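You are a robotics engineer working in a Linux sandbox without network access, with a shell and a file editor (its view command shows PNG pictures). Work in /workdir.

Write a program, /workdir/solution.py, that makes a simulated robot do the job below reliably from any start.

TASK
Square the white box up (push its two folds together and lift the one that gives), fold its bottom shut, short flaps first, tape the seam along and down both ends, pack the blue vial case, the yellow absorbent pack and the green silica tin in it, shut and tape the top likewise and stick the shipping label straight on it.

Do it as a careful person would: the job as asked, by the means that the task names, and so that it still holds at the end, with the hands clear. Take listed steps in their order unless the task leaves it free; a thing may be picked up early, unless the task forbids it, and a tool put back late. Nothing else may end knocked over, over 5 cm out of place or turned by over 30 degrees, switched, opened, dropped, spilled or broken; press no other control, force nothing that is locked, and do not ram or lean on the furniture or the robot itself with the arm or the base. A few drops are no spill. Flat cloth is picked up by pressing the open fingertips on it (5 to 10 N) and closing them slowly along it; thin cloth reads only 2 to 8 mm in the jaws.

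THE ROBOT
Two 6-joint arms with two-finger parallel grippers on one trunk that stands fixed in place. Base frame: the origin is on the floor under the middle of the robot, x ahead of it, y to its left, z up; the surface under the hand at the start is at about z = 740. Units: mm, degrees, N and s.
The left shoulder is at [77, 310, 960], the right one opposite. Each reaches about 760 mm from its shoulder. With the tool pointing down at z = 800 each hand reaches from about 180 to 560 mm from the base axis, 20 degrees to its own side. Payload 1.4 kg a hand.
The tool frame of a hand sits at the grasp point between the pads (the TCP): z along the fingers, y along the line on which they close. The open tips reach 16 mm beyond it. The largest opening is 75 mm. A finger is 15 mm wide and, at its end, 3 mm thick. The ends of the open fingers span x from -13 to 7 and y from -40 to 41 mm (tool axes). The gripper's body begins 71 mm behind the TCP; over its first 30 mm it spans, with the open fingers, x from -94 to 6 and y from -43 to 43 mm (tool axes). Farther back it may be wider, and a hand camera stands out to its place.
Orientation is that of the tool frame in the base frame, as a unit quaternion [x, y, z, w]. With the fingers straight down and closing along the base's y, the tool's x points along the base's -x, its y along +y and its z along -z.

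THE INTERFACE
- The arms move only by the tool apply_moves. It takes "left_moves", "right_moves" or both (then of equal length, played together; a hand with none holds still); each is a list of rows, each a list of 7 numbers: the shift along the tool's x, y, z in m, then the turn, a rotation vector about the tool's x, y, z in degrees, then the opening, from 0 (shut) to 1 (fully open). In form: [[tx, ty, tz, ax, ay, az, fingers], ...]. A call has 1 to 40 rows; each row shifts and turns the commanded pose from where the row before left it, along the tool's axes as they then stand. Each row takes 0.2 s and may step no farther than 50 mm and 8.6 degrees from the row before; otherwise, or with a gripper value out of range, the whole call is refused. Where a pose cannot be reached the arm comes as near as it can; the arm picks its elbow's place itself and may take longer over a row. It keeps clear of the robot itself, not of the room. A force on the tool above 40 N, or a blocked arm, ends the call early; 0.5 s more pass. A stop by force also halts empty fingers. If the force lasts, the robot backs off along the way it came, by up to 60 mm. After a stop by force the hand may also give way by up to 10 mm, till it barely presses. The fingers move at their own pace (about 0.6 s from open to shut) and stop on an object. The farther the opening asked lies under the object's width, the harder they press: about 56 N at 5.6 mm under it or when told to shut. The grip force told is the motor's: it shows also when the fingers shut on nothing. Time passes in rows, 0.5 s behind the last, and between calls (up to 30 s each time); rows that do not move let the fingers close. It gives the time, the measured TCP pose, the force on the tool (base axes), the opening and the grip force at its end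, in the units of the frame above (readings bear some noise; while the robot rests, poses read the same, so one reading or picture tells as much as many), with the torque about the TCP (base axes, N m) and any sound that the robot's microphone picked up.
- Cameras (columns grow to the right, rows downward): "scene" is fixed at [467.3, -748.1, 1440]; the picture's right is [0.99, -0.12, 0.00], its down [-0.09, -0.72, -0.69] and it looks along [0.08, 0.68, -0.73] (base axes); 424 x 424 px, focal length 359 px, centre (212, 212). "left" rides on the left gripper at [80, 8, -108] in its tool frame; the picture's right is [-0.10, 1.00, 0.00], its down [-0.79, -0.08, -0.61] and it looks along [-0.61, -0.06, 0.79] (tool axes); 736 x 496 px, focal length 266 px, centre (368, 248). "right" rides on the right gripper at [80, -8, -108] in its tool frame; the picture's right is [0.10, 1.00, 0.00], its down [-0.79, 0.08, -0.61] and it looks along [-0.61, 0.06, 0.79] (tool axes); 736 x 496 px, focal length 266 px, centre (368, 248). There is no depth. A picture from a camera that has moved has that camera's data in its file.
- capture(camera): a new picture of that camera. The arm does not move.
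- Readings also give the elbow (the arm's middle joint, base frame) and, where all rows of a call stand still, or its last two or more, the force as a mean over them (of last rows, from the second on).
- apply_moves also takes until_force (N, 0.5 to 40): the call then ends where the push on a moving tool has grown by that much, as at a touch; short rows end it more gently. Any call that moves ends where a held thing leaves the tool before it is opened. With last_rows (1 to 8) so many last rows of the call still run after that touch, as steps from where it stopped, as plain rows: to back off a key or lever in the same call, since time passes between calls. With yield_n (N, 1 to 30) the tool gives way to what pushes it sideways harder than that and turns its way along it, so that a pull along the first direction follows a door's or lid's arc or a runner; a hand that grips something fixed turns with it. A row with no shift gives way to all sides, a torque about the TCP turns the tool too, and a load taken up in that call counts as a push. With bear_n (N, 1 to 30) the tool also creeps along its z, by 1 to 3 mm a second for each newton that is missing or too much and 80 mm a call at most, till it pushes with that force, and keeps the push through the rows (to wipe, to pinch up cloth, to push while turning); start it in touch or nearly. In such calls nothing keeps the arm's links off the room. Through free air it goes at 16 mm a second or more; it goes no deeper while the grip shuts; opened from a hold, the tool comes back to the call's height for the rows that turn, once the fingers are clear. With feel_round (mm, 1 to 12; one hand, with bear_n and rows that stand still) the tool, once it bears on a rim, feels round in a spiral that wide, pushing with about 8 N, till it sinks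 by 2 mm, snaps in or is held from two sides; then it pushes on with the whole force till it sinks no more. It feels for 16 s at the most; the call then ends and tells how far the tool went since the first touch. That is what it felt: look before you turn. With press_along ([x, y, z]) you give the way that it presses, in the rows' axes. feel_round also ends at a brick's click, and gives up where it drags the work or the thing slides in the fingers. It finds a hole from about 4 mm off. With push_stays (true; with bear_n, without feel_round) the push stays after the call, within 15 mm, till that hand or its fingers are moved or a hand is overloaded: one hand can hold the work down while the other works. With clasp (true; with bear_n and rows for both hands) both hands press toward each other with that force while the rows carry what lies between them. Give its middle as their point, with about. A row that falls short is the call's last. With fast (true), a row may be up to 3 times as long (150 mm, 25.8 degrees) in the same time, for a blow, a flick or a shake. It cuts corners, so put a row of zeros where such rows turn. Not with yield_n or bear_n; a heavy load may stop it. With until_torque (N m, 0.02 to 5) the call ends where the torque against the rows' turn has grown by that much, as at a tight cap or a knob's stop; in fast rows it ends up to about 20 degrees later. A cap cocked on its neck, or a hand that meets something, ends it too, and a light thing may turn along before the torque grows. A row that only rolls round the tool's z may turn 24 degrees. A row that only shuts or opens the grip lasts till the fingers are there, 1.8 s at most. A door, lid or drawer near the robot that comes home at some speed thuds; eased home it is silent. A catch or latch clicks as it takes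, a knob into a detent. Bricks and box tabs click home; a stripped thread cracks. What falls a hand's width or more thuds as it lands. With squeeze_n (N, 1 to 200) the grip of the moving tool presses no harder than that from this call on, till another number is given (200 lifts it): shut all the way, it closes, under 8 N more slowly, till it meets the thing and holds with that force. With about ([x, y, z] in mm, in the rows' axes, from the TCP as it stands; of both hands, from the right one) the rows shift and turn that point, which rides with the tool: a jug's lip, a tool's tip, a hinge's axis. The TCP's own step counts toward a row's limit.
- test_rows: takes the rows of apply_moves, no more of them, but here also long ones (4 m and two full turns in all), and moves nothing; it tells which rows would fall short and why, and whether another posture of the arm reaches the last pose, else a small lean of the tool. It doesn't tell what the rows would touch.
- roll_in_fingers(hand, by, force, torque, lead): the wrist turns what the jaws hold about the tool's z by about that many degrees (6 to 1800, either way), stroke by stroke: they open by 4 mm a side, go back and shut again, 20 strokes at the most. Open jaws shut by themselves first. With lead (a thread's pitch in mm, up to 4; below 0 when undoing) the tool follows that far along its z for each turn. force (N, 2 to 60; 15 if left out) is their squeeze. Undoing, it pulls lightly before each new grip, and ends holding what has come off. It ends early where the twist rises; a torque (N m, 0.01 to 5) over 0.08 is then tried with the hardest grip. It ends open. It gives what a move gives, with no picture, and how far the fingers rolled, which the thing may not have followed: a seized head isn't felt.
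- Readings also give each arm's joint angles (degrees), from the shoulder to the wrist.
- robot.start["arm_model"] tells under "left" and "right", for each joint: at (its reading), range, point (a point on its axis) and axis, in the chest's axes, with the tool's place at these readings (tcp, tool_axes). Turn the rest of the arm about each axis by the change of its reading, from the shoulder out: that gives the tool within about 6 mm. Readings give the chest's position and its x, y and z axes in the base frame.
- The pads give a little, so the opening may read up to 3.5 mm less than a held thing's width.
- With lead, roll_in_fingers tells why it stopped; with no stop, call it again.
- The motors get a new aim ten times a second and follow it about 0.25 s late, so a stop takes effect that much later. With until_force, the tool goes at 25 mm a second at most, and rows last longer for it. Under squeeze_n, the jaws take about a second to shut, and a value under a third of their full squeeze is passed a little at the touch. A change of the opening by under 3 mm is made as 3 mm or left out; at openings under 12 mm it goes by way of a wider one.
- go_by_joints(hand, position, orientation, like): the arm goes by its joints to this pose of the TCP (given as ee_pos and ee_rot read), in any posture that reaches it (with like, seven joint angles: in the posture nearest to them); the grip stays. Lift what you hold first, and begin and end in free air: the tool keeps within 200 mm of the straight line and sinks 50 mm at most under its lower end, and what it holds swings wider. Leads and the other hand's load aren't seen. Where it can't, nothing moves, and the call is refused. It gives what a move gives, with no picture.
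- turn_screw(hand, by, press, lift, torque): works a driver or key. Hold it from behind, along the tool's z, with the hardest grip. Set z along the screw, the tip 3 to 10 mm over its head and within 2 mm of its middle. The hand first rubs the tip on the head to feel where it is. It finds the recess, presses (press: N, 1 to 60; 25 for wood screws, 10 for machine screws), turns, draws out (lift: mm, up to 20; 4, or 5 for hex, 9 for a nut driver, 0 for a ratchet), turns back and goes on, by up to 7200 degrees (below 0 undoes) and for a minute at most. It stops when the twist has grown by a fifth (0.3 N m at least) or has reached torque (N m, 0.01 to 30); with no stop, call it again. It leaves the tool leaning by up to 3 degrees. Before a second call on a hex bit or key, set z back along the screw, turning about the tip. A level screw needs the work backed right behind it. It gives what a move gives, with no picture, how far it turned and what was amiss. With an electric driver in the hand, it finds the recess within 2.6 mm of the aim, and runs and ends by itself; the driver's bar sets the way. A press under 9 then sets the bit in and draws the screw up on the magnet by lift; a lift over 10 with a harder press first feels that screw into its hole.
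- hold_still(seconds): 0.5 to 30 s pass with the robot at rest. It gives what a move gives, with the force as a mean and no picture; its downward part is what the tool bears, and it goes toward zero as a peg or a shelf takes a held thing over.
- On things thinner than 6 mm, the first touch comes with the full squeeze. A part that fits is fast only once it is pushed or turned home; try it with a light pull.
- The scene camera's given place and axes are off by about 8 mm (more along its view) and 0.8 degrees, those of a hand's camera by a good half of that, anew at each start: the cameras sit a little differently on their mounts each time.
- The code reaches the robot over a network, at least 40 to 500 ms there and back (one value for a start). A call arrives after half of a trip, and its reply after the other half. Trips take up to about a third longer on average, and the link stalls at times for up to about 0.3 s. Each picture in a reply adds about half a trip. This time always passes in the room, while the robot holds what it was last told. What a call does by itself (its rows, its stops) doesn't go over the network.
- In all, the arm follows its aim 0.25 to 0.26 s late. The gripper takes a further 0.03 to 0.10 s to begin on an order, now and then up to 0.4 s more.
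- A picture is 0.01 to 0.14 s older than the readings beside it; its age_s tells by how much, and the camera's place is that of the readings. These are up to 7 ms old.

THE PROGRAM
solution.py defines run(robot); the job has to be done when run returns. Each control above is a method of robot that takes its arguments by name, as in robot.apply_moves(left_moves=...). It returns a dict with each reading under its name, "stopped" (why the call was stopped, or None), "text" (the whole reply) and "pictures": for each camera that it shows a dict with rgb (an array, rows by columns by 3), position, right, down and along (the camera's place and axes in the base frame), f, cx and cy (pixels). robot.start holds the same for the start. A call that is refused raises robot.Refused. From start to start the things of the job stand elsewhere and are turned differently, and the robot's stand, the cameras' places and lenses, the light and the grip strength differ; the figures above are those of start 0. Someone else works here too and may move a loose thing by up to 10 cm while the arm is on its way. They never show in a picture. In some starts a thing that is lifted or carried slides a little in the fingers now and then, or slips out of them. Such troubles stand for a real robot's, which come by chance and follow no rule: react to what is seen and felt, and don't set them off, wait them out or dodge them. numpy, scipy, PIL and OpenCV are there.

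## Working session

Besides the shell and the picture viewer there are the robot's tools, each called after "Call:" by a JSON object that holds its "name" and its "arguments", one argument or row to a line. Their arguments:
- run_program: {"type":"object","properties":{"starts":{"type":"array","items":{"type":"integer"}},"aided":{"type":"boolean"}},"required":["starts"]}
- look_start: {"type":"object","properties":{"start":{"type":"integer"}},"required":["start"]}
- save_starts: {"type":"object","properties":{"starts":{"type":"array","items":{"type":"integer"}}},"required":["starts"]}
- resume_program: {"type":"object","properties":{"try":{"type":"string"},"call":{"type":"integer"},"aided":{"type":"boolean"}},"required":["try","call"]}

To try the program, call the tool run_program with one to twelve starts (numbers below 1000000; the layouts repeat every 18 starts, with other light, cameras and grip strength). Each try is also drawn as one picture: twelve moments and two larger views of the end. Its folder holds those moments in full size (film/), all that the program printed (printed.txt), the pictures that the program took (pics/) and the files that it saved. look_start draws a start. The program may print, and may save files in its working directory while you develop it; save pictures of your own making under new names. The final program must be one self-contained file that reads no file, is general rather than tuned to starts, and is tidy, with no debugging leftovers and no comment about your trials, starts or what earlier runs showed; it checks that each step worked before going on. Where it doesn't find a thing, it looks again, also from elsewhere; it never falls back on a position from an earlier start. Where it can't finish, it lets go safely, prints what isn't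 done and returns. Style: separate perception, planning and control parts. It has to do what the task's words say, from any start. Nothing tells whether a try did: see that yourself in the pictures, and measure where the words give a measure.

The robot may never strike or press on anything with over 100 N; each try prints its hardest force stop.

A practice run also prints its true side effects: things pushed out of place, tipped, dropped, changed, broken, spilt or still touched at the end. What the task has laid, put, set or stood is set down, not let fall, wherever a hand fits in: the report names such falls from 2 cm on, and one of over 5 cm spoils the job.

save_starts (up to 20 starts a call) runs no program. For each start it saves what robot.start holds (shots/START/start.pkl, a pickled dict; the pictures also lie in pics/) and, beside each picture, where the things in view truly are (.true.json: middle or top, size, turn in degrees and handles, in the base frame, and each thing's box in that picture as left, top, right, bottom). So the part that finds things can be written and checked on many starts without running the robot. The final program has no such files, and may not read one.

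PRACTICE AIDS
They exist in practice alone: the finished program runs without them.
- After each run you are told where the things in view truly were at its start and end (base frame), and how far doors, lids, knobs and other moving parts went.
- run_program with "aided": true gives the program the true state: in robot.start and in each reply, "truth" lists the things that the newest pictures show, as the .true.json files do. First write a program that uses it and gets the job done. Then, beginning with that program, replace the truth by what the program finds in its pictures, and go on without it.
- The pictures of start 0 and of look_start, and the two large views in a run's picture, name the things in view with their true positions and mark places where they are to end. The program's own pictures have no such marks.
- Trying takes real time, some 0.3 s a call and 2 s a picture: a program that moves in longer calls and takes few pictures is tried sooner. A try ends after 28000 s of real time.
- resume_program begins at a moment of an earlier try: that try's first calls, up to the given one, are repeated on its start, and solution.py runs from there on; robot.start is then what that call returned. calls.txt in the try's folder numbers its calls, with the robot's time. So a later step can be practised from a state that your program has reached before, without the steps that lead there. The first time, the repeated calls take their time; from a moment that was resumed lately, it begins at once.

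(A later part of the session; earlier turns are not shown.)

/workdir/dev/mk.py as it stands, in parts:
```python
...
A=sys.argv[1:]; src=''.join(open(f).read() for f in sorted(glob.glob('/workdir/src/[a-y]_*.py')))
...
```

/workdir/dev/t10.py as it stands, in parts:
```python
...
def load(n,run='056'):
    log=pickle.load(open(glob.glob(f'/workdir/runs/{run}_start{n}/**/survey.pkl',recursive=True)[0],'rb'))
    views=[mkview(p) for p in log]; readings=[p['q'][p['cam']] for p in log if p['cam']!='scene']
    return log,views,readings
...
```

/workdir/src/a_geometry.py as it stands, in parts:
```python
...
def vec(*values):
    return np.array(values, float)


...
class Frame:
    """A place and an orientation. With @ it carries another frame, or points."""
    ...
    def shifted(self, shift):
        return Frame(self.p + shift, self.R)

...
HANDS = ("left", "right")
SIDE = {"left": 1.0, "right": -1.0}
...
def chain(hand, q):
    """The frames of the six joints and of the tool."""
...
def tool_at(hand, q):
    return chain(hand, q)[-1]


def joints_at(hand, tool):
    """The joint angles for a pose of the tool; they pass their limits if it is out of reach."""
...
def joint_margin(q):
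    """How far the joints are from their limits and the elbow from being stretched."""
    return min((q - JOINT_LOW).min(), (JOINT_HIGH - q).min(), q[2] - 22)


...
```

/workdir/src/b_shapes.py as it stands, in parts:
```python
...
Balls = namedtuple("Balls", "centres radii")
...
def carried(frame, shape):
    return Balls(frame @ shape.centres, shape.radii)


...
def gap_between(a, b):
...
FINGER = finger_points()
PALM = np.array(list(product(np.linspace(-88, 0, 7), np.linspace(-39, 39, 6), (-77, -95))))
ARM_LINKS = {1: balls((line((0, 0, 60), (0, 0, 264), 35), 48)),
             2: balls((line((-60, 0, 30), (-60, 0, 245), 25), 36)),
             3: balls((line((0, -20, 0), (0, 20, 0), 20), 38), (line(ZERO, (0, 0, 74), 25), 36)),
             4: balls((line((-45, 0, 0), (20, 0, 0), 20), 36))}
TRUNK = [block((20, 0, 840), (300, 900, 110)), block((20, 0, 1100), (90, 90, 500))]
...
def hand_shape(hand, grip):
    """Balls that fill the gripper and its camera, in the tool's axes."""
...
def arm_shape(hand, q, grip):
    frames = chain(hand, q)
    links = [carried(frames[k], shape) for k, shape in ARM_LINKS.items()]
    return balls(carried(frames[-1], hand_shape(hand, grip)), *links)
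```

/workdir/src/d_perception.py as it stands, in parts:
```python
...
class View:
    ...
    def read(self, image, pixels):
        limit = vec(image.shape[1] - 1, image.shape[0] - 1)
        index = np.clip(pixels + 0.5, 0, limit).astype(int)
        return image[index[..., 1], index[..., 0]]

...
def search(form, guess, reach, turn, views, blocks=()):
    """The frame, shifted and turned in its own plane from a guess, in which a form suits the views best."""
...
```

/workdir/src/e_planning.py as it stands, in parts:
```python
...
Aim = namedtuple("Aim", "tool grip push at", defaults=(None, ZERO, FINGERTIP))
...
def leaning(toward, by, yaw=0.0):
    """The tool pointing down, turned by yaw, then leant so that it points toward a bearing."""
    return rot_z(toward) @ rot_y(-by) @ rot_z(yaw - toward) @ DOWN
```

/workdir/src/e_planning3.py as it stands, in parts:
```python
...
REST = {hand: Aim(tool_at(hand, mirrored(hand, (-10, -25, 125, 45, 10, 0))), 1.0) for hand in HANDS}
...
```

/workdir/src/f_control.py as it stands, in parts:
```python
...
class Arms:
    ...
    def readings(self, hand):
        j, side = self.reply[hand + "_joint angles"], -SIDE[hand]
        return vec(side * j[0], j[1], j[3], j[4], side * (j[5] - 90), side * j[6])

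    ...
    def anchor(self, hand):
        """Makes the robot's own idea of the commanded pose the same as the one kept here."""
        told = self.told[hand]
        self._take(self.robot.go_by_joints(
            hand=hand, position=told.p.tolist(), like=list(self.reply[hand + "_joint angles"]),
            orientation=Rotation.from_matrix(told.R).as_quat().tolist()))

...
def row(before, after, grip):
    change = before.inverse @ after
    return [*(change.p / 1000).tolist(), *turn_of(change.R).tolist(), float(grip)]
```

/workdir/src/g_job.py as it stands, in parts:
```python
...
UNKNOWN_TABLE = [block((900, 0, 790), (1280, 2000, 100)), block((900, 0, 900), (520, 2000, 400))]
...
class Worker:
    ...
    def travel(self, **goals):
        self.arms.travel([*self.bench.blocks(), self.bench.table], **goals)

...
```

```bash
cd /workdir && cat src/c_models.py; cat dev/harness.py
```

```text
class Model(namedtuple("Model", "edges tangents skin colours blocks")):
    """What a thing looks like: points on its edges and on its coloured skin, and its bulk."""

    def at(self, frame):
        return Model(frame @ self.edges, self.tangents @ frame.R.T, frame @ self.skin, self.colours,
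                     [Block(frame @ b.frame, b.half) for b in self.blocks])


def joined(*models):
    arrays = [np.concatenate(group) for group in list(zip(*models))[:4]]
    return Model(*arrays, [b for model in models for b in model.blocks])


def spread(half, spacing):
    count = max(1, round(2 * half / spacing))
    return ((np.arange(count) + 0.5) / count * 2 - 1) * half


def cuboid(size, colour, centre=ZERO, spacing=12.0):
    """A cuboid, or a plate if one side of it is nought."""
    half = np.asarray(size, float) / 2
    edges, tangents, skin = [], [], []
    for k in range(3):
        i, j = (k + 1) % 3, (k + 2) % 3
        if half[k]:
            for a, b in set(product((-half[i], half[i]), (-half[j], half[j]))):
                along = spread(half[k], spacing)[:, None] * EYE[k]
                edges += list(along + a * EYE[i] + b * EYE[j])
                tangents += [EYE[k]] * len(along)
        if half[i] and half[j]:
            grid = product({-half[k], half[k]}, spread(half[i], spacing * 1.5), spread(half[j], spacing * 1.5))
            skin += [c * EYE[k] + a * EYE[i] + b * EYE[j] for c, a, b in grid]
    model = Model(np.array(edges), np.array(tangents), np.array(skin), np.full(len(skin), colour),
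                  [block(ZERO, size)])
    return model.at(Frame(centre))


def drum(radius, height, colour, centre=ZERO, hollow=0.0):
    """An upright cylinder, or a disc if it has no height."""
    angles = np.linspace(0, 360, int(radius * 0.8), endpoint=False)
    ring = np.column_stack([cos(angles), sin(angles), 0 * angles])
    top, rims = UP * height / 2, {-height / 2, height / 2}
    skin = np.vstack([ring * (radius - 5) + top, ring * (hollow + 5) + top, ring * radius])
    side = radius * 2 * cos(45)
    model = Model(np.vstack([ring * radius + UP * z for z in rims]), np.vstack([np.cross(UP, ring)] * len(rims)),
                  skin, np.full(len(skin), colour),
                  [block(ZERO, (side, side, height), rot_z(a)) for a in (0, 30, 60)])
    return model.at(Frame(centre))


def outline(corners, spacing=10.0):
    """Edges alone, from pairs of corners."""
    runs = [line(a, b, spacing) for a, b in corners]
    tangents = [np.tile(unit(run[-1] - run[0]), (len(run), 1)) for run in runs]
    return Model(np.vstack(runs), np.vstack(tangents), np.zeros((0, 3)), np.array([], str), [])


def skin_of(model):
    return model._replace(edges=model.edges[:0], tangents=model.tangents[:0])


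def fingers_model():
    """The outline of the open fingers as their own camera sees it, in the tool's axes."""
    edges = vec(((3.3, 3.6, 16), (7.7, 6.2, -16)), ((7.7, 6.7, -18), (7.7, 17.6, -43)),
                ((-11.3, 1.2, 16), (-31.3, 0.5, -17)), ((3.7, 1.4, 18), (-8.3, 1.2, 18)))
    edges = edges + vec(0, FULL_OPENING / 2, 0)
    return outline([*edges, *(edges * vec(1, -1, 1))], 3)


# --- things that lie on the table; their frames are on it -----------------------------

CASE, PACK, TIN = "blue vial case", "yellow absorbent pack", "green silica tin"
GUN, FEEDER, LEAFLET, FLAT, BOX = "tape gun", "label feeder", "leaflet", "flat box", "box"
ITEM_SIZE = {CASE: vec(85, 50, 38), PACK: vec(90, 52, 30), TIN: vec(48, 48, 36)}
LOOSE = (*ITEM_SIZE, GUN, FEEDER)
LABEL_SIZE, LABEL_PLACE = vec(114, 76, 0), vec(-25.7, 0, 75.5)
ROLLER, ROLLER_RADIUS, HANDLE = vec(104.5, -59.5, 29), 12.0, vec(-125, -27.5, 29)


def flat_box_model():
    """Its x lies along the folds, and the fold that gives is at y = -185."""
    corners = []
    for side in (-1, 1):
        corners += [((126.8 * side, -178, 13), (126.8 * side, 28, 13)),
                    ((123 * side, 43, 12.7), (123 * side, 178, 7.8)),
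                    ((58 * side, -183.5, 13), (120 * side, -183.5, 13)),
                    ((56 * side, 182.7, 7.8), (118 * side, 182.7, 7.8))]
    return joined(outline(corners), skin_of(cuboid((246, 366, 0), "white", (0, 0, 7), 14)))


def gun_model():
    """The gun lies on its side, with its x from the handle toward the roller."""
    return joined(cuboid((129, 22, 28), "red", HANDLE, 9), drum(ROLLER_RADIUS, 48, "dark", ROLLER),
                  drum(54, 48, "orange", (0, 0, 30), hollow=38), drum(38, 0, "red", (0, 0, 54)))


MODELS = {
    CASE: cuboid(ITEM_SIZE[CASE], "blue", (0, 0, 19), 7),
    PACK: cuboid(ITEM_SIZE[PACK], "yellow", (0, 0, 15), 7),
    TIN: drum(24, 36, "green", (0, 0, 18)),
    GUN: gun_model(),
    FEEDER: joined(cuboid((107, 118, 73), "dark", (4.7, 0, 36.5)), cuboid(LABEL_SIZE, "white", LABEL_PLACE, 6)),
    LEAFLET: cuboid((297, 420, 0), "grey", spacing=20).at(placing((-148.5, 0, 0), ZERO, rot_y(-63))),
    FLAT: flat_box_model(),
}


@dataclass(frozen=True)
class Thing:
    name: str
    place: Frame

    @property
    def form(self):
        return MODELS[self.name]

    @cached_property
    def model(self):
        return self.form.at(self.place)

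    def at(self, place):
        return replace(self, place=place)


# --- the box, once it is open ---------------------------------------------------------

HALF_LENGTH, HALF_WIDTH, FLAP, HALF_CARD = 112.0, 77.0, 75.0, 2.0
SHORT_HINGE, LONG_HINGE, LID = 47.0, 51.0, 53.0
# The flaps of one end, and the walls that they hang on, are numbered left, right, near, far.
SHORT_FLAPS, LONG_FLAPS = (0, 1), (2, 3)
HINGE_HEIGHT = (SHORT_HINGE, SHORT_HINGE, LONG_HINGE, LONG_HINGE)
HALF_HINGE = (HALF_WIDTH, HALF_WIDTH, HALF_LENGTH, HALF_LENGTH)
WALL_PLATES = [cuboid((2 * half, 0, 2 * height), "grey") for half, height in zip(HALF_HINGE, HINGE_HEIGHT)]
FLAP_PLATES = [cuboid((2 * half - 8, 0, FLAP), "grey", UP * FLAP / 2) for half in HALF_HINGE]
UPRIGHT, SHUT = (0.0, 0.0, 0.0, 0.0), (90.0, 90.0, 90.0, 90.0)


def walls(lean):
    """The frames in the middle of the walls, each with its y outward."""
    across = vec(sin(lean), cos(lean), 0) * HALF_WIDTH
    return (Frame((HALF_LENGTH, 0, 0), rot_z(-90 - lean)), Frame((-HALF_LENGTH, 0, 0), rot_z(90 - lean)),
            Frame(across), Frame(-across, rot_z(180)))


@lru_cache(maxsize=256)
def carton_form(lean, flaps, bottom_shut):
    parts = []
    for k, wall in enumerate(walls(lean)):
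        parts += [WALL_PLATES[k].at(wall), FLAP_PLATES[k].at(wall @ Frame(UP * HINGE_HEIGHT[k], rot_x(flaps[k]))),
                  FLAP_PLATES[k].at(wall @ Frame(-UP * HINGE_HEIGHT[k], rot_x(180 - 90 * bottom_shut)))]
    return joined(*parts)


@dataclass(frozen=True)
class Carton(Thing):
    """The box. Its x runs along its length to the left and its z to the end that is worked on.

    place: the frame on the table under its middle, with x along the box
    tip: 0 with that end up, 90 with it toward the robot, 180 with it down
    lean: how far the walls are out of square
    flaps: how far that end's left, right, near and far flaps are folded in
    """
    tip: float = 0.0
    lean: float = 0.0
    flaps: tuple = UPRIGHT
    bottom_shut: bool = False

    @property
    def depth(self):
        """How far the end that points down lies from the middle."""
        return LID if self.bottom_shut and self.tip < 90 else LONG_HINGE + FLAP

    @cached_property
    def attitude(self):
        half_width = HALF_CARD + HALF_WIDTH * cos(self.lean)
        return Frame(UP * (half_width * abs(sin(self.tip)) + self.depth * abs(cos(self.tip))), rot_x(-self.tip))

    @property
    def frame(self):
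        return self.place @ self.attitude

    @property
    def top(self):
        """The frame in the middle of the shut flaps of a standing box."""
        return self.frame @ Frame(UP * LID)

    def hinge(self, flap, angle):
        """The frame on the hinge of a flap that is folded in by an angle, with z along the flap and y outward."""
        return self.frame @ walls(self.lean)[flap] @ Frame(UP * HINGE_HEIGHT[flap], rot_x(angle))

    def folded(self, angle, *flaps):
        return replace(self, flaps=tuple(float(angle) if k in flaps else old for k, old in enumerate(self.flaps)))

    def without(self, *flaps):
        """The model with no bulk where these flaps are."""
        return self.model._replace(blocks=[b for k, b in enumerate(self.model.blocks) if k % 3 != 1 or k // 3 not in flaps])

    @property
    def form(self):
        return carton_form(self.lean, self.flaps, self.bottom_shut).at(self.attitude)

    @property
    def solid(self):
        """The model with the room between the walls filled."""
        inside = 2 * vec(HALF_LENGTH - HALF_WIDTH * abs(sin(self.lean)), HALF_WIDTH * cos(self.lean), SHORT_HINGE)
        return self.model._replace(blocks=[*self.model.blocks, Block(self.frame, inside / 2)])


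# ---- development harness ----
import pickle,sys,types,time,base64,io,traceback,zlib
np.set_printoptions(precision=1,suppress=True,linewidth=200)
class Proxy:
    def __init__(s,robot,n=0): s.robot=robot; s.n=n; s.start=robot.start; s.Refused=robot.Refused; s.truth={}; s.clock=0
    def __getattr__(s,name):
        f=getattr(s.robot,name)
        def call(**k):
            s.n+=1; o=f(**k); t=o.get('truth') or []; t=t['things'] if isinstance(t,dict) else t
            s.clock=o.get('clock',s.clock)
            if name=='capture':
                for x in t: s.truth[x['name']]=dict(x,n=s.n)
            if o.get('heard') or o.get('stopped'): print(f'  [{s.n}] heard',o.get('heard'),'stopped',o.get('stopped'))
            odd=[l for l in o.get('text','').split('\n') if l and not l.startswith(('left_','right_','clock','chest','truth','heard','left joints','right joints','stopped'))] if name!='capture' else []
            if odd: print(f'  [{s.n}] TEXT',' '.join(odd)[:300])
            return o
        return call
def _new(c): return object.__new__(c)
class _P(pickle.Pickler):
    def persistent_id(s,o):
        if isinstance(o,Proxy): return 'robot'
        if isinstance(o,(type,types.FunctionType)) and globals().get(o.__name__) is o and o.__module__==__name__: return o.__name__
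    def reducer_override(s,o):
        if isinstance(o,Thing): return type(o),tuple(getattr(o,f) for f in o.__dataclass_fields__)
        if isinstance(o,(Load,Aim,Block,Balls)): return type(o),tuple(o)
        if isinstance(o,Frame): return Frame,(o.p,o.R)
        if isinstance(o,(Job,Eyes,Bench)): return _new,(type(o),),o.__dict__
        if isinstance(o,Arms): return _new,(Arms,),{**o.__dict__,'reply':{k:v for k,v in o.reply.items() if k not in('pictures','truth')}}
        return NotImplemented
class _U(pickle.Unpickler):
    robot=None
    def persistent_load(s,i): return s.robot if i=='robot' else globals()[i]
def dumps(o): b=io.BytesIO(); _P(b).dump(o); return b.getvalue()
def loads(b,robot=None): u=_U(io.BytesIO(b)); u.robot=robot; return u.load()
def f3(p): return f'({p.p[0]:.0f},{p.p[1]:.0f},{p.yaw:.0f})'
def show(t): return f3(t.place)+(f' tip{t.tip:.0f} lean{t.lean:.0f} {np.round(t.flaps).astype(int).tolist()}'.replace(', ',',') if t.name==BOX else '')
def true_of(name,T,n):
    T={k:v for k,v in T.items() if v['n']>n-4}; V=np.array
    if name in (BOX,FLAT):
        if 'white box' not in T: return ''
        if name==FLAT: return f3(level(*T['white box']['centre'][:2],T['white box']['yaw']+90)@Frame((0,-75,0)))
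        W={k:T['white box %s wall'%k] for k in ('right','back','left') if 'white box %s wall'%k in T}; F=V(T['white box']['centre'],float)
        if not W: return 'no wall'
        z=-unit(next(iter(W.values()))['axis'])
        if 'back' in W: e=unit(V(W['back']['pivot'],float)-W['back']['centre']); c=(F+W['back']['centre'])/2
        elif 'right' in W: e=unit(V(W['right']['pivot'])-F); c=F+W['right']['centre']-W['right']['pivot']
        else: h=V(W['left']['pivot'],float)-W['left']['centre']; c=F+h; e=unit(F+2*h-W['left']['pivot'])
        fl=' '.join(f"{k.split()[2][0]}{k.split()[3][0]}{v.get('now',0):.0f}" for k,v in T.items() if k.endswith('flap') and abs(v.get('now',0))>3)
        return f"({c[0]:.0f},{c[1]:.0f},{bearing(e[1],e[0])%180:.0f}) z{c[2]:.0f} tip{np.degrees(np.arccos(z[2])):.0f} wall{next(iter(W.values())).get('now',0):.0f} {fl}"
    k={GUN:'red tape gun',LEAFLET:'box leaflet'}.get(name,name)
    if k not in T: return ''
    f=level(*T[k]['centre'][:2],T[k]['yaw']+90*(name==FEEDER))
    return f3(f@Frame((37.5,8.5,0)) if name==GUN else f)+f" z{T[k]['centre'][2]:.0f}"
COL='marg1 tab1 body1 fing1 marg2 tab2 body2 fing2 arms held edge'.split()
def why(pl,script,lim=3):
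    own,oth=pl.shortfalls(script); names=[n for n,r in script.items() for _ in r]; o=[]
    for j in range(own.shape[1]):
        i=own[:,j].argmax()
        if own[i,j]>lim: o.append(f'{COL[j]}@{names[i]}{i}={own[i,j]:.0f}')
    for j in range(oth.shape[1]):
        i=oth[:,j].argmax()
        if oth[i,j]>lim and pl.names[j] not in ITEM_SIZE: o.append(f'{pl.names[j][-6:]}/{i%4}@{names[i//4]}{i//4}={oth[i,j]:.0f}')
    return ' '.join(o)
WHY_SHIFT=False; R_=None; LOOKS={}
def instrument():
    find,plan,look=Bench.find,Planner.plan,Eyes.look
    def find2(s,name,views,others=()):
        t=time.process_time(); was=s.things.get(name); ok=find(s,name,views,others)
        if R_.n>45 or not ok: print(f'  [{R_.n}] {name[-6:]}',show(s.things[name]) if ok else 'NOT FOUND, guess '+(show(was) if was else ''),'T',true_of(name,R_.truth,R_.n),f'{time.process_time()-t:.0f}s')
        return ok
    def plan2(s,rec):
        t=time.process_time(); w=rec.write
        while hasattr(w,'func'): w=w.func
        try: p=plan(s,rec)
        except Trouble:
            p=s._tune(rec,rec.station,ITEM_SIZE); print(' FAIL',w.__name__,f3(p.place or s.thing.place),why(s,p.script)); raise
        if p.place and WHY_SHIFT: h=s._tune(rec,None,ITEM_SIZE); print('   here',f3(s.thing.place),why(s,h.script))
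        print(f' {w.__name__}','->'+f3(p.place) if p.place else '',f'w{p.worst:.1f} {time.process_time()-t:.0f}s',[k[-4:] for k in p.in_the_way] or '',why(s,p.script)); return p
    def look2(s,*names):
        vs=look(s,*names)
        if s.scene is not None:
            d=dict(n=R_.n,job=JOB,views=[(v.name,{**v.picture,'rgb':cv2.imencode('.jpg',v.rgb,[1,97])[1]},v.camera,cv2.imencode('.png',v.free)[1],v.white) for v in vs],things=dict(JOB.things),truth=dict(R_.truth),tools={h:s.arms.tool(h) for h in HANDS},load=dict(s.arms.load),bench=(JOB.bench.near,JOB.bench.right,JOB.bench.left))
            open(f'look{R_.n:03d}.pkl','wb').write(dumps(d))
        return vs
    play=Arms._play
    def play2(s,tracks,options):
        try: return play(s,tracks,options)
        finally:
            f=sys._getframe(2)
            while f.f_code.co_name in('follow','grip','travel','move'): f=f.f_back
            o=f'{R_.n} {f.f_code.co_name} {len(next(iter(tracks.values())))}r'
            for h in tracks:
                a=tracks[h][-1]; t=s.tool(h); o+=f" | {h[0]} at {(a.tool@a.at).round().astype(int)} off {t@a.at-a.tool@a.at} {t.apart(a.tool)[1]:.0f}d ask {a.push.round().astype(int)} push {s.pushing(h,a.at).round().astype(int)} F {np.round(s.reply[h+'_force']).astype(int)} w {s.width(h):.1f}"
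            open('moves.txt','a').write(' '.join(o.split()).replace('[ ','[')+'\n')
    Arms._play=play2
    Bench.find,Planner.plan,Eyes.look=find2,plan2,look2
def checkpoint(tag):
    open(f'cp_{tag}.pkl','wb').write(dumps((R_.n,JOB))); print(f'== {tag} call {R_.n} t={R_.clock:.0f}',flush=True)
def snap(tag=''):
    JOB.eyes.look(); print(f'  [{R_.n}] {tag}',true_of(BOX,R_.truth,R_.n))
def run(robot):
    global R_,JOB
    R_=Proxy(robot); instrument()
    if STATE: R_.n,JOB=loads(zlib.decompress(base64.b64decode(STATE)),R_)
    else: JOB=Job(R_)
    job=JOB
    try:
        if EXTRA: exec(EXTRA,globals(),) 
        for k,(what,step) in enumerate(job.steps()):
            if FIRST<=k<LAST:
                checkpoint(k); print('  ',what)
                job.persist(step) if hasattr(job,'persist') and not RAW else step()
        checkpoint(min(LAST,99))
    except Exception:
        e=sys.exc_info(); print('ERR',repr(e[1])[:200],[f'{f.name}:{f.lineno}' for f in traceback.extract_tb(e[2])][1:]); checkpoint('err')
```

```bash
cd /workdir && cat runs/079_start4/printed.txt | cut -c1-420 | tail -32; cat runs/079_start4/moves.txt | cut -c1-250 | tail -14
```

```text
  [243] heard rip, rip, rip, rip stopped None
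start3 aim [-25.   0.  12.] is [-30.  -5.  16.] push [-0. -0. -3.] gunerr [ 1.  9. -5.] L [71.  2. -8.] (492,-96,131) z866
== start call 244 t=500
brace0 aim [-25.   0.  12.] is [-29.  -5.  16.] push [-0.  0. -2.] gunerr [ 0.  8. -5.] L [ 47. -50.  -8.] (492,-96,131) z866
== brace call 247 t=512
  [248] heard rip, rip, rip stopped None
finish0 aim [40.  0. 12.] is [38. -4. 17.] push [-0. -1. -3.] gunerr [ 0.  7. -6.] L [ 48. -49.  -9.] (492,-96,131) z866
  [250] heard rip, rip stopped None
finish1 aim [80.  0. 12.] is [77.  1. 17.] push [-1. -4. -5.] gunerr [ 0.  8. -7.] L [ 48. -49.  -9.] (492,-96,131) z866
  [252] heard rip, rip stopped None
finish2 aim [108.   0.  12.] is [104.   3.  17.] push [ 2. -1. -0.] gunerr [-2.  8. -8.] L [ 48. -49.  -9.] (492,-96,131) z866
  [254] TEXT right hand out of reach, approached as far as the arm can: row 5 (row 5: the arm would meet the other arm; short by 3.0 mm and 1.0 degrees)
finish3 aim [120.   0.  12.] is [112.   3.  18.] push [ 8.  5. 10.] gunerr [-3.  8. -9.] L [ 48. -49.  -9.] (492,-96,131) z866
  [256] TEXT right hand out of reach, approached as far as the arm can: row 1 (row 1: the arm would meet the other arm; short by 3.0 mm and 1.0 degrees)
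finish4 aim [134.   0.  12.] is [112.   3.  18.] push [19. 15. 27.] gunerr [-3.  8. -9.] L [ 48. -49.  -9.] (492,-96,131) z866
finish5 aim [134.   0.  -8.] is [108.  -2.  16.] push [20. 16. 22.] gunerr [-2.  8. -8.] L [ 48. -49.  -9.] (492,-96,131) z866
  [260] heard rip stopped None
finish6 aim [126.   0.  -8.] is [84. 14. 16.] push [26. 18. 27.] gunerr [ 0.  9. -7.] L [ 48. -49.  -9.] (492,-96,131) z866
finish7 aim [126.   0. -54.] is [72. 13.  5.] push [32. 19. 17.] gunerr [-4. 11. -3.] L [ 48. -49.  -9.] (492,-96,131) z866
== finish call 263 t=540
  [264] heard rip stopped None
cut0 aim [126.   0. -54.] is [ 48. -29.   7.] push [22. 36. 26.] gunerr [-4. 11. -1.] L [ 48. -49. -10.] (512,-78,131) z864
== cut call 265 t=546
  [266] heard rip stopped None
leave0 aim [146.   0.  45.] is [83.  3. 52.] push [10. 19. 28.] gunerr [-3.  1. -8.] L [ 51. -53.  20.] (500,-89,131) z866
== leave call 267 t=551
  [270]  (500,-89,131) z866 tip180 wall88 lb90 fb90 bb90 rb90 bt7
  [272] heard snap stopped None
  [273] heard None stopped stopped in row 10 (right hand): the force on the tool passed its limit at 40 N (the readings are from after the stop); the commanded pose is now the measured one
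  [273] TEXT stops so far: 1, the hardest at 40 N
ERR Trouble('a move was stopped: stopped in row 10 (right hand): the force on the tool passed its limit at 40 N (the readings are from after the stop); the commanded pose is now the measured one') ['<module>:18', 'park_gun:2260', 'put_down:2087', 'move:1871']
== err call 273 t=568
246 <module> 53r | l at [504 -22 919] off [-2.3 0.6 -8.3] 1d ask [0 0 -28] push [0 4 -25] F [1 -1 25] w 43.9 | r at [514 -108 931] off [6.2 0.4 3.7] 1d ask [0 0 -6] push [0 0 -2] F [2 -1 3] w 21.8
248 <module> 33r | r at [470 -60 931] off [4.9 1.1 5.3] 1d ask [0 0 -6] push [1 1 -3] F [-1 -2 1] w 21.8
250 <module> 23r | r at [443 -31 931] off [1.2 -2.7 5. ] 1d ask [0 0 -6] push [3 2 -5] F [-3 -3 3] w 21.8
252 <module> 19r | r at [424 -10 931] off [-0.1 -4.9 4.5] 1d ask [0 0 -5] push [-1 2 0] F [-1 -1 3] w 21.8
254 <module> 7r | r at [416 -1 931] off [3.1 -8.1 5.6] 1d ask [0 0 -2] push [-9 2 10] F [0 -3 -1] w 21.8
256 <module> 8r | r at [406 9 931] off [12.6 -18.4 5.6] 6d ask [0 0 0] push [-24 4 27] F [0 -3 -1] w 21.8
258 <module> 5r | r at [406 9 911] off [19. -18. 23.8] 4d ask [0 0 0] push [-26 4 22] F [0 0 6] w 21.8
260 <module> 2r | r at [412 3 911] off [18.6 -40.2 23.6] 3d ask [3 -4 0] push [-31 7 27] F [0 0 2] w 21.8
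262 <module> 12r | r at [412 3 865] off [26.6 -48.7 59.3] 8d ask [3 -4 0] push [-35 10 17] F [-1 1 11] w 22.2
264 <module> 25r | r at [412 3 865] off [74. -37.5 61.4] 10d ask [3 -3 0] push [-41 -8 26] F [1 -1 9] w 22.9
266 <module> 21r | l at [504 -22 954] off [-2.6 5.5 -15.2] 4d ask [0 0 0] push [2 -2 5] F [-2 4 -8] w 44.1 | r at [398 18 964] off [40.4 -48. 6.9] 5d ask [0 0 0] push [-21 -5 28] F [2 -5 0] w 21.8
271 park_gun 24r | l at [319 222 984] off [0.1 -2.8 2.1] 1d ask [0 0 0] push [2 -1 -3] F [0 0 1] w 75.0
272 park_gun 37r | r at [500 -504 807] off [14.2 15.6 -59.5] 10d ask [0 0 0] push [-21 -43 54] F [1 2 11] w 21.8
273 put_down 12r | r at [500 -504 747] off [18. 19.6 1. ] 14d ask [0 0 0] push [0 0 0] F [-2 0 14] w 21.8
```

```bash
cd /workdir && cat src/a_geometry.py | sed -n 1,203p
```

```text
"""Sets up a flat carton, packs it, tapes it shut and labels it, with two arms.

The parts are: geometry, models of the things, perception, planning, control and the job.
Lengths are in mm, angles in degrees and forces in N, in the robot's base frame.
"""
from collections import namedtuple
from dataclasses import dataclass, replace
from functools import cached_property, lru_cache, partial
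from itertools import combinations, product

import cv2
import numpy as np
from scipy.optimize import least_squares
from scipy.spatial.distance import cdist
from scipy.spatial.transform import Rotation


class Trouble(Exception):
    """A step cannot be done, or did not work."""


# ======================================================================================
# Geometry
# ======================================================================================

def vec(*values):
    return np.array(values, float)


ZERO, UP, EYE = vec(0, 0, 0), vec(0, 0, 1), np.eye(3)
TABLE = 740.0


def unit(v):
    v = np.asarray(v, float)
    return v / np.linalg.norm(v, axis=-1, keepdims=True)


def sin(angle):
    return np.sin(np.radians(angle))


def cos(angle):
    return np.cos(np.radians(angle))


def tan(angle):
    return np.tan(np.radians(angle))


def bearing(y, x):
    return np.degrees(np.arctan2(y, x))


def wrap(angle, period=360):
    return (angle + period / 2) % period - period / 2


def rot_x(angle):
    c, s = cos(angle), sin(angle)
    return np.array([[1, 0, 0], [0, c, -s], [0, s, c]])


def rot_y(angle):
    c, s = cos(angle), sin(angle)
    return np.array([[c, 0, s], [0, 1, 0], [-s, 0, c]])


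def rot_z(angle):
    c, s = cos(angle), sin(angle)
    return np.array([[c, -s, 0], [s, c, 0], [0, 0, 1]])


def rot(turn):
    return cv2.Rodrigues(np.radians(turn))[0]


def turn_of(R):
    return Rotation.from_matrix(R).as_rotvec(degrees=True)


def axes(z, x):
    """The orientation with this z axis whose x axis lies nearest to x."""
    z, x = unit(z), np.asarray(x, float)
    x = unit(x - z * (x @ z))
    y = z[[1, 2, 0]] * x[[2, 0, 1]] - z[[2, 0, 1]] * x[[1, 2, 0]]
    return np.array([x, y, z]).T


def line(a, b, spacing):
    a, b = np.asarray(a, float), np.asarray(b, float)
    return np.linspace(a, b, int(np.linalg.norm(b - a) / spacing) + 2)


class Frame:
    """A place and an orientation. With @ it carries another frame, or points."""

    def __init__(self, p=ZERO, R=EYE):
        self.p, self.R = np.asarray(p, float), R

    def __matmul__(self, other):
        if isinstance(other, Frame):
            return Frame(self.p + self.R @ other.p, self.R @ other.R)
        return self.p + np.asarray(other, float) @ self.R.T

    @property
    def inverse(self):
        return Frame(-self.p @ self.R, self.R.T)

    @property
    def yaw(self):
        return bearing(self.R[1, 0], self.R[0, 0])

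    def shifted(self, shift):
        return Frame(self.p + shift, self.R)

    def raised(self, height):
        return self.shifted(UP * height)

    def backed(self, distance):
        return self.shifted(-distance * self.R[:, 2])

    def apart(self, other):
        """The distance and the angle to another frame."""
        return np.linalg.norm(other.p - self.p), np.linalg.norm(turn_of(self.R.T @ other.R))

    def toward(self, other, share):
        return Frame(self.p + (other.p - self.p) * share,
                     self.R @ rot(turn_of(self.R.T @ other.R) * share))


def level(x, y, yaw, z=TABLE):
    return Frame((x, y, z), rot_z(yaw))


def placing(point, at, R):
    """The frame with orientation R that has its own point at the given place."""
    return Frame(at - R @ np.asarray(point, float), R)


# --- the arms -------------------------------------------------------------------------

HANDS = ("left", "right")
SIDE = {"left": 1.0, "right": -1.0}
OTHER = {"left": "right", "right": "left"}
JOINT_LOW, JOINT_HIGH = vec(-148, -88, 2, -88, -88, -118), vec(148, 118, 175, 88, 88, 118)
JOINT_AXES = (2, 1, 1, 1, 0, 2)
JOINT_STIFFNESS = vec(320, 320, 320, 15, 14.5, 11)          # N m per radian
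LINKS = vec((20, 0, 0), (0, 0, 264), (-60, 0, 245), (0, 0, 74), (0, 0, 0), (44, 0, 166.3))
FULL_OPENING = 75.0
DOWN = axes((0, 0, -1), (-1, 0, 0))


def arm_base(hand):
    return vec(60, 300 * SIDE[hand], 960)


def chain(hand, q):
    """The frames of the six joints and of the tool."""
    frames = [Frame(arm_base(hand), rot_z(q[0]))]
    turns = rot_y(q[1]), rot_y(q[2]), rot_y(q[3]), rot_x(q[4]), rot_z(q[5]), EYE
    for link, turn in zip(LINKS, turns):
        frames.append(frames[-1] @ Frame(link, turn))
    return frames


def tool_at(hand, q):
    return chain(hand, q)[-1]


def joints_at(hand, tool):
    """The joint angles for a pose of the tool; they pass their limits if it is out of reach."""
    wrist = tool @ -LINKS[5] - arm_base(hand)
    swing = bearing(wrist[1], wrist[0])
    R = rot_z(-swing) @ tool.R
    sideways = -np.degrees(np.arcsin(np.clip(R[1, 2], -1, 1)))
    pitch = (bearing(R[0, 2], R[2, 2]) + 60) % 360 - 60
    out = np.hypot(wrist[0], wrist[1]) - LINKS[0, 0] - LINKS[3, 2] * sin(pitch)
    height = wrist[2] - LINKS[3, 2] * cos(pitch)
    upper, fore = LINKS[1, 2], np.linalg.norm(LINKS[2])
    bend_cos = (out ** 2 + height ** 2 - upper ** 2 - fore ** 2) / (2 * upper * fore)
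    bend = np.degrees(np.arccos(np.clip(bend_cos, -1, 1)) - 2 * max(bend_cos - 1, 0))
    shoulder = bearing(out, height) - bearing(fore * sin(bend), upper + fore * bend_cos)
    elbow = bend + bearing(-LINKS[2, 0], LINKS[2, 2])
    roll = Frame(ZERO, (rot_y(pitch) @ rot_x(sideways)).T @ R).yaw
    return vec(swing, shoulder, elbow, pitch - shoulder - elbow, sideways, roll)


def joint_margin(q):
    """How far the joints are from their limits and the elbow from being stretched."""
    return min((q - JOINT_LOW).min(), (JOINT_HIGH - q).min(), q[2] - 22)


def jacobian(hand, q, point):
    """How far a point that rides with the tool moves (m) for a radian of each joint."""
    frames = chain(hand, q)[:6]
    directions = np.array([f.R[:, k] for f, k in zip(frames, JOINT_AXES)])
    return np.cross(directions, (point - np.array([f.p for f in frames])) / 1000).T


def camera_mount(hand):
    side = SIDE[hand]
    return Frame((80, 8 * side, -108), axes((-0.61, -0.06 * side, 0.79), (-0.10 * side, 1, 0)))
```

```bash
cd /workdir && cat > dev/x2.py <<'EOF'
import re
job=JOB; A=job.arms
rng=np.random.default_rng(1)
def rnd(hand,c):
    for _ in range(999):
        s=SIDE[hand]
        R=leaning(rng.uniform(-150,60)*s, rng.uniform(0,80), rng.uniform(-180,180))
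        t=Frame(c+rng.normal(0,1,3)*vec(60,60,40)+vec(0,s*rng.uniform(-60,120),0),R); q=joints_at(hand,t)
        if joint_margin(q)>10: return t
out=[]; shown=0
for n in range(420):
    c=vec(rng.uniform(330,540),rng.uniform(-130,130),rng.uniform(820,1000))
    tl,tr=rnd('left',c),rnd('right',c)
    if tl is None or tr is None: continue
    gl,gr=rng.choice([0,0.3,0.6,1.0],2)
    def at(d): return tl.shifted(vec(0,d,0)), tr.shifted(vec(0,-d,0))
    def gap(d):
        a,b=at(d); return gap_between(arm_shape('left',joints_at('left',a),gl),arm_shape('right',joints_at('right',b),gr))
    ds=np.arange(200,-60,-3.); g=np.array([gap(d) for d in ds])
    if g[0]<110 or g.min()>0: continue
    i0=np.argmax(g<110); i1=min(np.argmax(g<-8) or len(ds)-1,i0+36)
    ds=ds[i0:i1+1]
    if min(min(joint_margin(joints_at(h,t)) for h,t in zip(HANDS,at(d))) for d in ds)<5: continue
    P=[(A.told['left'],A.told['right'])]+[at(ds[0]+60)]+[at(d) for d in ds]
    rows={h+'_moves':[row(P[k][j],P[k+1][j],(gl,gr)[j]) for k in range(len(P)-1)] for j,h in enumerate(HANDS)}
    try: o=R_.robot.test_rows(**rows)
    except Exception as e: print('ref',str(e)[:200]); continue
    if shown<3: print(o['text'][:500]); shown+=1
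    out.append(([[(t.p,t.R) for t in p] for p in P[1:]],gl,gr,o['text']))
pickle.dump(out,open('guard.pkl','wb')); print(len(out))
EOF
cat dev/mk.py; python dev/mk.py 99 99 -x dev/x2.py
```

```text
"""mk.py [FIRST [LAST]] [-s run/tag] [-x extra.py] [-raw] [-final]"""
import sys,glob,base64,zlib,pickle,re
A=sys.argv[1:]; src=''.join(open(f).read() for f in sorted(glob.glob('/workdir/src/[a-y]_*.py')))
def opt(k):
    if k in A: i=A.index(k); v=A[i+1]; del A[i:i+2]; return v
st,ex=opt('-s'),opt('-x'); N=[int(a) for a in A if a.isdigit()]
if '-final' not in A:
    S=None
    if st:
        r,tag=st.split('/'); d=glob.glob(f'/workdir/runs/{r}*')[0]
        if tag[0]=='l':
            exec(open('/workdir/dev/lib.py').read()); o=loads(open(f'{d}/look{int(tag[1:]):03d}.pkl','rb').read(),Proxy.__new__(Proxy)); b=dumps((o['n'],o['job']))
        else: b=open(f'{d}/cp_{tag}.pkl','rb').read()
        S=base64.b64encode(zlib.compress(b)).decode()
        print(d.split('/')[-1],re.findall(rf'== {tag} call \d+',open(d+'/printed.txt').read()))
    src+=open('/workdir/dev/harness.py').read()+f'STATE={S!r}\nFIRST={N[0] if N else 0}\nLAST={N[1] if len(N)>1 else 99}\nRAW={"-raw" in A}\nEXTRA={(open(ex).read() if ex else None)!r}\n'
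open('/workdir/solution.py','w').write(src); compile(src,'solution.py','exec')
```

Call:
{"name": "run_program", "arguments": {
  "starts": [4]
}}

```text
start 4: the program ran to its end; ended at 59 s after 263 calls; force stops 0; side effects: none; picture: runs/080_start4/film.png
truly, at the start (base frame, mm): white box middle [495.0, -25.0, 742.0], turned -90.0 degrees; blue vial case middle [490.0, 277.0, 759.0], turned 91.0 degrees; white box inside top [450.0, -25.0, 818.0], turned -90.0 degrees; yellow absorbent pack middle [490.0, 149.0, 755.0], turned -100.0 degrees; green silica tin middle [400.0, -365.0, 758.0], turned -90.0 degrees; shipping label middle [615.0, 240.0, 815.0], turned -90.0 degrees; white box back bottom flap middle [406.0, -175.0, 751.0], turned to 0.0 degrees (shut 90.0, open 0.0); white box right bottom flap middle [410.0, -210.0, 744.0], turned to -0.0 degrees (shut 90.0, open 0.0); white box front bottom flap middle [406.0, -25.0, 742.0], turned to 0.0 degrees (shut 90.0, open 0.0); white box left bottom flap middle [410.0, 10.0, 748.0], turned to 0.0 degrees (shut 90.0, open 0.0); white box back wall middle [495.0, -175.0, 751.0], turned to 178.0 degrees (shut 90.0, open 0.0); white box left wall middle [495.0, 10.0, 748.0], turned to 2.0 degrees (shut 90.0, open 0.0); white box right wall middle [495.0, -210.0, 744.0], turned to 2.0 degrees (shut 90.0, open 0.0); label feeder middle [641.0, 240.0, 777.0], turned -90.0 degrees; white box left top flap middle [580.0, 10.0, 748.0], turned to 0.0 degrees (shut 90.0, open 0.0); white box back top flap middle [584.0, -175.0, 751.0], turned to 0.0 degrees (shut 90.0, open 0.0)
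truly, at the end (base frame, mm): white box middle [495.0, -25.0, 742.0], turned -90.0 degrees; blue vial case middle [490.0, 277.0, 759.0], turned 91.0 degrees; white box inside top [450.0, -25.0, 818.0], turned -90.0 degrees; yellow absorbent pack middle [490.0, 149.0, 755.0], turned -100.0 degrees; green silica tin middle [400.0, -365.0, 758.0], turned -90.0 degrees; shipping label middle [615.0, 240.0, 815.0], turned -90.0 degrees; white box back bottom flap middle [406.0, -175.0, 751.0], turned to 0.0 degrees (shut 90.0, open 0.0); white box right bottom flap middle [410.0, -210.0, 744.0], turned to -0.0 degrees (shut 90.0, open 0.0); white box front bottom flap middle [406.0, -25.0, 742.0], turned to 0.0 degrees (shut 90.0, open 0.0); white box left bottom flap middle [410.0, 10.0, 748.0], turned to 0.0 degrees (shut 90.0, open 0.0); white box back wall middle [495.0, -175.0, 751.0], turned to 178.0 degrees (shut 90.0, open 0.0); white box left wall middle [495.0, 10.0, 748.0], turned to 2.0 degrees (shut 90.0, open 0.0); white box right wall middle [495.0, -210.0, 744.0], turned to 2.0 degrees (shut 90.0, open 0.0); label feeder middle [641.0, 240.0, 777.0], turned -90.0 degrees; white box left top flap middle [580.0, 10.0, 748.0], turned to 0.0 degrees (shut 90.0, open 0.0); white box back top flap middle [584.0, -175.0, 751.0], turned to 0.0 degrees (shut 90.0, open 0.0)
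truly, parts that move: white box back bottom flap turns from 90 (shut) to 0 (open) degrees: 0 at the start, 0 to 0 on the way, 0 at the end; white box right bottom flap turns from 90 (shut) to 0 (open) degrees: -0 at the start, -0 to -0 on the way, -0 at the end; white box front bottom flap turns from 90 (shut) to 0 (open) degrees: 0 at the start, 0 to 0 on the way, 0 at the end; white box left bottom flap turns from 90 (shut) to 0 (open) degrees: 0 at the start, 0 to 0 on the way, 0 at the end; white box back wall turns from 90 (shut) to 0 (open) degrees: 178 at the start, 178 to 178 on the way, 178 at the end; white box left wall turns from 90 (shut) to 0 (open) degrees: 2 at the start, 2 to 2 on the way, 2 at the end; white box right wall turns from 90 (shut) to 0 (open) degrees: 2 at the start, 2 to 2 on the way, 2 at the end; white box left top flap turns from 90 (shut) to 0 (open) degrees: 0 at the start, 0 to 0 on the way, 0 at the end
every row is in reach
every row is in reach
every row is in reach
263
== 99 call 0 t=0
```

```bash
cd /workdir && cat > dev/t.py <<'EOF'
exec(open('dev/lib.py').read())
import re
D=pickle.load(open('runs/080_start4/guard.pkl','rb'))
print(set(re.sub(r'[\d.]+','#',d[3])[:150] for d in D[:40]))
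def parts(hand,t,g):
    q=joints_at(hand,t); fr=chain(hand,q); hs=hand_shape(hand,g); n=2*len(FINGER); m=n+len(PALM)
    P={'fing':carried(fr[-1],Balls(hs.centres[:n],hs.radii[:n])),'palm':carried(fr[-1],Balls(hs.centres[n:m],hs.radii[n:m])),
       'cam':carried(fr[-1],Balls(hs.centres[m:-4],hs.radii[m:-4])),'motor':carried(fr[-1],Balls(hs.centres[-4:],hs.radii[-4:]))}
    P.update({'L%d'%k:carried(fr[k],s) for k,s in ARM_LINKS.items()}); return P
res=[]
for poses,gl,gr,text in D:
    m=re.search(r'row (\d+)[^;]*?other arm',text)
    k=int(m.group(1))-1 if m else len(poses)-1
    if k<2: continue
    a=parts('left',Frame(*poses[k][0]),gl); b=parts('right',Frame(*poses[k][1]),gr)
    G={tuple(sorted((i,j))):0 for i in a for j in b}; L=sorted((gap_between(a[i],b[j]),i,j) for i in a for j in b)
    res.append((bool(m),L[0][0],L[0][1],L[0][2],[(int(x[0]),x[1],x[2]) for x in L[1:3]]))
from collections import defaultdict
S=defaultdict(list)
for hit,g,i,j,o in res: S[tuple(sorted((i,j)))].append(f"{g:.0f}{'' if hit else '<'}")
for k,v in sorted(S.items()): print(k,' '.join(sorted(v,key=lambda s:-float(s.rstrip('<')))))
EOF
OMP_NUM_THREADS=1 python dev/t.py
```

```text
{'left hand would fall short: row #, # (row #: joint # at its end (# is at the shoulder); short by # mm and # degrees; another posture of the arm reache', 'right hand would fall short: row # (row #: the arm would meet the other arm; short by # mm and # degrees; another posture of the arm reaches the last ', 'left hand would fall short: row # (row #: the arm would meet the other arm; short by # mm and # degrees; another posture of the arm reaches the last p', 'every row is in reach', 'right hand would fall short: row # (row #: joint # at its end (# is at the shoulder); short by # mm and # degrees; another posture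 of the arm reaches '}
('L2', 'L4') 29< -8< -10<
('L3', 'L4') 25< 16 -8< -10< -10< -11< -11< -11< -12< -12< -12< -12< -13< -14<
('L3', 'cam') 11< -1 -9< -9<
('L3', 'fing') 5 4 -10< -10<
('L3', 'palm') -9< -12<
('L4', 'L4') 12 -8< -8< -8< -8< -9< -10< -10< -10< -11< -11< -11<
('L4', 'cam') 0 -4< -7< -8< -9< -9< -9< -9< -9< -9< -9< -10< -10< -10< -10< -10< -10< -11<
('L4', 'fing') 22 5< -2 -5< -8< -8< -8< -8< -8< -8< -8< -9< -9< -9< -9< -9< -9< -9< -10< -10< -10< -10< -10< -10< -10< -10< -11< -12< -13<
('L4', 'motor') -9<
('L4', 'palm') 25 12 -2< -8< -8< -8< -9< -9< -9< -9< -9< -9< -10< -10< -10< -10< -10< -11< -11< -12< -13< -13<
('cam', 'cam') -8< -9<
('cam', 'fing') 6< -3< -8< -8< -8< -9< -9< -9< -9< -11< -11< -11< -11<
('cam', 'motor') -8< -10< -11< -11< -13<
('cam', 'palm') 2< -8< -9< -9< -9< -9< -9< -9< -10< -10< -10< -11< -11< -11< -11< -11< -11< -12< -12< -13< -13< -13<
('fing', 'fing') 13< 1
('fing', 'motor') 0< -1< -8< -8< -8< -9< -9< -9< -9< -9< -9< -9< -10< -10< -10< -10< -10< -11< -11< -11< -11< -11< -11< -11< -12< -12< -13<
('fing', 'palm') 18 4< -0< -1< -1< -2< -2 -2< -2< -3< -3< -3< -3< -4< -4< -4< -4< -4< -4< -5< -5< -5< -5< -5< -5< -5< -6< -6<
('motor', 'palm') -9<
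('palm', 'palm') -6< -6< -8< -8< -8< -8< -8< -8< -8< -8< -8< -8< -8< -8< -8< -8< -9< -9< -9< -9< -9< -9< -9< -9< -9< -9< -9< -9< -9< -9< -9< -9< -10< -10< -10< -10< -10< -10< -10< -10< -10< -10< -10< -10< -10< -10< -11< -11< -11< -11< -11< -12< -12< -13<
```

```bash
cd /workdir && cat > dev/x2.py <<'EOF'
import re
job=JOB; A=job.arms
rng=np.random.default_rng(1)
def rnd(hand,c,sp=1):
    for _ in range(999):
        s=SIDE[hand]
        R=leaning(rng.uniform(-150,60)*s, rng.uniform(0,80), rng.uniform(-180,180))
        t=Frame(c+rng.normal(0,1,3)*vec(60,60,40)*sp,R); q=joints_at(hand,t)
        if joint_margin(q)>10: return t
out=[]
for h in HANDS: A.anchor(h)
A.travel(TRUNK+UNKNOWN_TABLE,right=REST['right'])
for m in range(7):
    tl=rnd('left',vec(430,-20,960),0.4); gl=rng.choice([0,0.6,1.0])
    try: A.travel(TRUNK+UNKNOWN_TABLE[:1],left=Aim(tl,gl))
    except Trouble as e: print(e); continue
    ql=A.readings('left'); L=arm_shape('left',ql,gl); cnt=0
    for n in range(400):
        c=L.centres[rng.integers(len(L.centres))] if n%2 else chain('left',ql)[rng.integers(2,4)].p*0.5+0.5*chain('left',ql)[rng.integers(2,5)].p
        tr=rnd('right',c); gr=rng.choice([0,0.3,1.0])
        if tr is None: continue
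        at=lambda d: tr.shifted(vec(0,-d,0))
        ds=np.arange(260,-100,-3.); g=np.array([gap_between(L,arm_shape('right',joints_at('right',at(d)),gr)) for d in ds])
        if g[0]<110 or g.min()>0: continue
        i0=np.argmax(g<85); i1=min(np.argmax(g<-15) or len(ds)-1,i0+36); ds=ds[i0:i1+1]
        if min(joint_margin(joints_at('right',at(d))) for d in ds)<5: continue
        P=[A.told['right'],at(ds[0]+100)]+[at(d) for d in ds]
        try: o=R_.robot.test_rows(right_moves=[row(a,b,gr) for a,b in zip(P,P[1:])])
        except Exception as e: print('ref',str(e)[:200]); continue
        t=tool_at('left',ql); out.append(([[(t.p,t.R),(p.p,p.R)] for p in P[1:]],gl,gr,o['text'])); cnt+=1
        if cnt>=45: break
pickle.dump(out,open('guard.pkl','wb')); print(len(out))
EOF
python dev/mk.py 99 99 -x dev/x2.py
```

```text
(no output)
```

Call:
{"name": "run_program", "arguments": {
  "starts": [4],
  "aided": true
}}

```text
start 4: the program ran to its end; ended at 112 s after 325 calls; force stops 0; side effects: none; picture: runs/081_start4/film.png
truly, at the start (base frame, mm): white box middle [495.0, -25.0, 742.0], turned -90.0 degrees; blue vial case middle [490.0, 277.0, 759.0], turned 91.0 degrees; white box inside top [450.0, -25.0, 818.0], turned -90.0 degrees; yellow absorbent pack middle [490.0, 149.0, 755.0], turned -100.0 degrees; green silica tin middle [400.0, -365.0, 758.0], turned -90.0 degrees; shipping label middle [615.0, 240.0, 815.0], turned -90.0 degrees; white box back bottom flap middle [406.0, -175.0, 751.0], turned to 0.0 degrees (shut 90.0, open 0.0); white box right bottom flap middle [410.0, -210.0, 744.0], turned to -0.0 degrees (shut 90.0, open 0.0); white box front bottom flap middle [406.0, -25.0, 742.0], turned to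 0.0 degrees (shut 90.0, open 0.0); white box left bottom flap middle [410.0, 10.0, 748.0], turned to 0.0 degrees (shut 90.0, open 0.0); white box back wall middle [495.0, -175.0, 751.0], turned to 178.0 degrees (shut 90.0, open 0.0); white box left wall middle [495.0, 10.0, 748.0], turned to 2.0 degrees (shut 90.0, open 0.0); white box right wall middle [495.0, -210.0, 744.0], turned to 2.0 degrees (shut 90.0, open 0.0); label feeder middle [641.0, 240.0, 777.0], turned -90.0 degrees; white box left top flap middle [580.0, 10.0, 748.0], turned to 0.0 degrees (shut 90.0, open 0.0); white box back top flap middle [584.0, -175.0, 751.0], turned to 0.0 degrees (shut 90.0, open 0.0)
truly, at the end (base frame, mm): white box middle [495.0, -25.0, 742.0], turned -90.0 degrees; blue vial case middle [490.0, 277.0, 759.0], turned 91.0 degrees; white box inside top [450.0, -25.0, 818.0], turned -90.0 degrees; yellow absorbent pack middle [490.0, 149.0, 755.0], turned -100.0 degrees; green silica tin middle [400.0, -365.0, 758.0], turned -90.0 degrees; shipping label middle [615.0, 240.0, 815.0], turned -90.0 degrees; white box left bottom flap middle [410.0, 10.0, 748.0], turned to 0.0 degrees (shut 90.0, open 0.0); white box front bottom flap middle [406.0, -25.0, 742.0], turned to 0.0 degrees (shut 90.0, open 0.0); white box left wall middle [495.0, 10.0, 748.0], turned to 2.0 degrees (shut 90.0, open 0.0); white box back bottom flap middle [406.0, -175.0, 751.0], turned to 0.0 degrees (shut 90.0, open 0.0); white box back wall middle [495.0, -175.0, 751.0], turned to 178.0 degrees (shut 90.0, open 0.0); white box left top flap middle [580.0, 10.0, 748.0], turned to 0.0 degrees (shut 90.0, open 0.0); white box front top flap middle [584.0, -25.0, 742.0], turned to 0.0 degrees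 (shut 90.0, open 0.0); white box right bottom flap middle [410.0, -210.0, 744.0], turned to -0.0 degrees (shut 90.0, open 0.0); white box right wall middle [495.0, -210.0, 744.0], turned to 2.0 degrees (shut 90.0, open 0.0); white box back top flap middle [584.0, -175.0, 751.0], turned to 0.0 degrees (shut 90.0, open 0.0)
truly, parts that move: white box back bottom flap turns from 90 (shut) to 0 (open) degrees: 0 at the start, 0 to 0 on the way, 0 at the end; white box right bottom flap turns from 90 (shut) to 0 (open) degrees: -0 at the start, -0 to -0 on the way, -0 at the end; white box front bottom flap turns from 90 (shut) to 0 (open) degrees: 0 at the start, 0 to 0 on the way, 0 at the end; white box left bottom flap turns from 90 (shut) to 0 (open) degrees: 0 at the start, 0 to 0 on the way, 0 at the end; white box back wall turns from 90 (shut) to 0 (open) degrees: 178 at the start, 178 to 178 on the way, 178 at the end; white box left wall turns from 90 (shut) to 0 (open) degrees: 2 at the start, 2 to 2 on the way, 2 at the end; white box right wall turns from 90 (shut) to 0 (open) degrees: 2 at the start, 2 to 2 on the way, 2 at the end; white box left top flap turns from 90 (shut) to 0 (open) degrees: 0 at the start, 0 to 0 on the way, 0 at the end
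315
== 99 call 10 t=99
```

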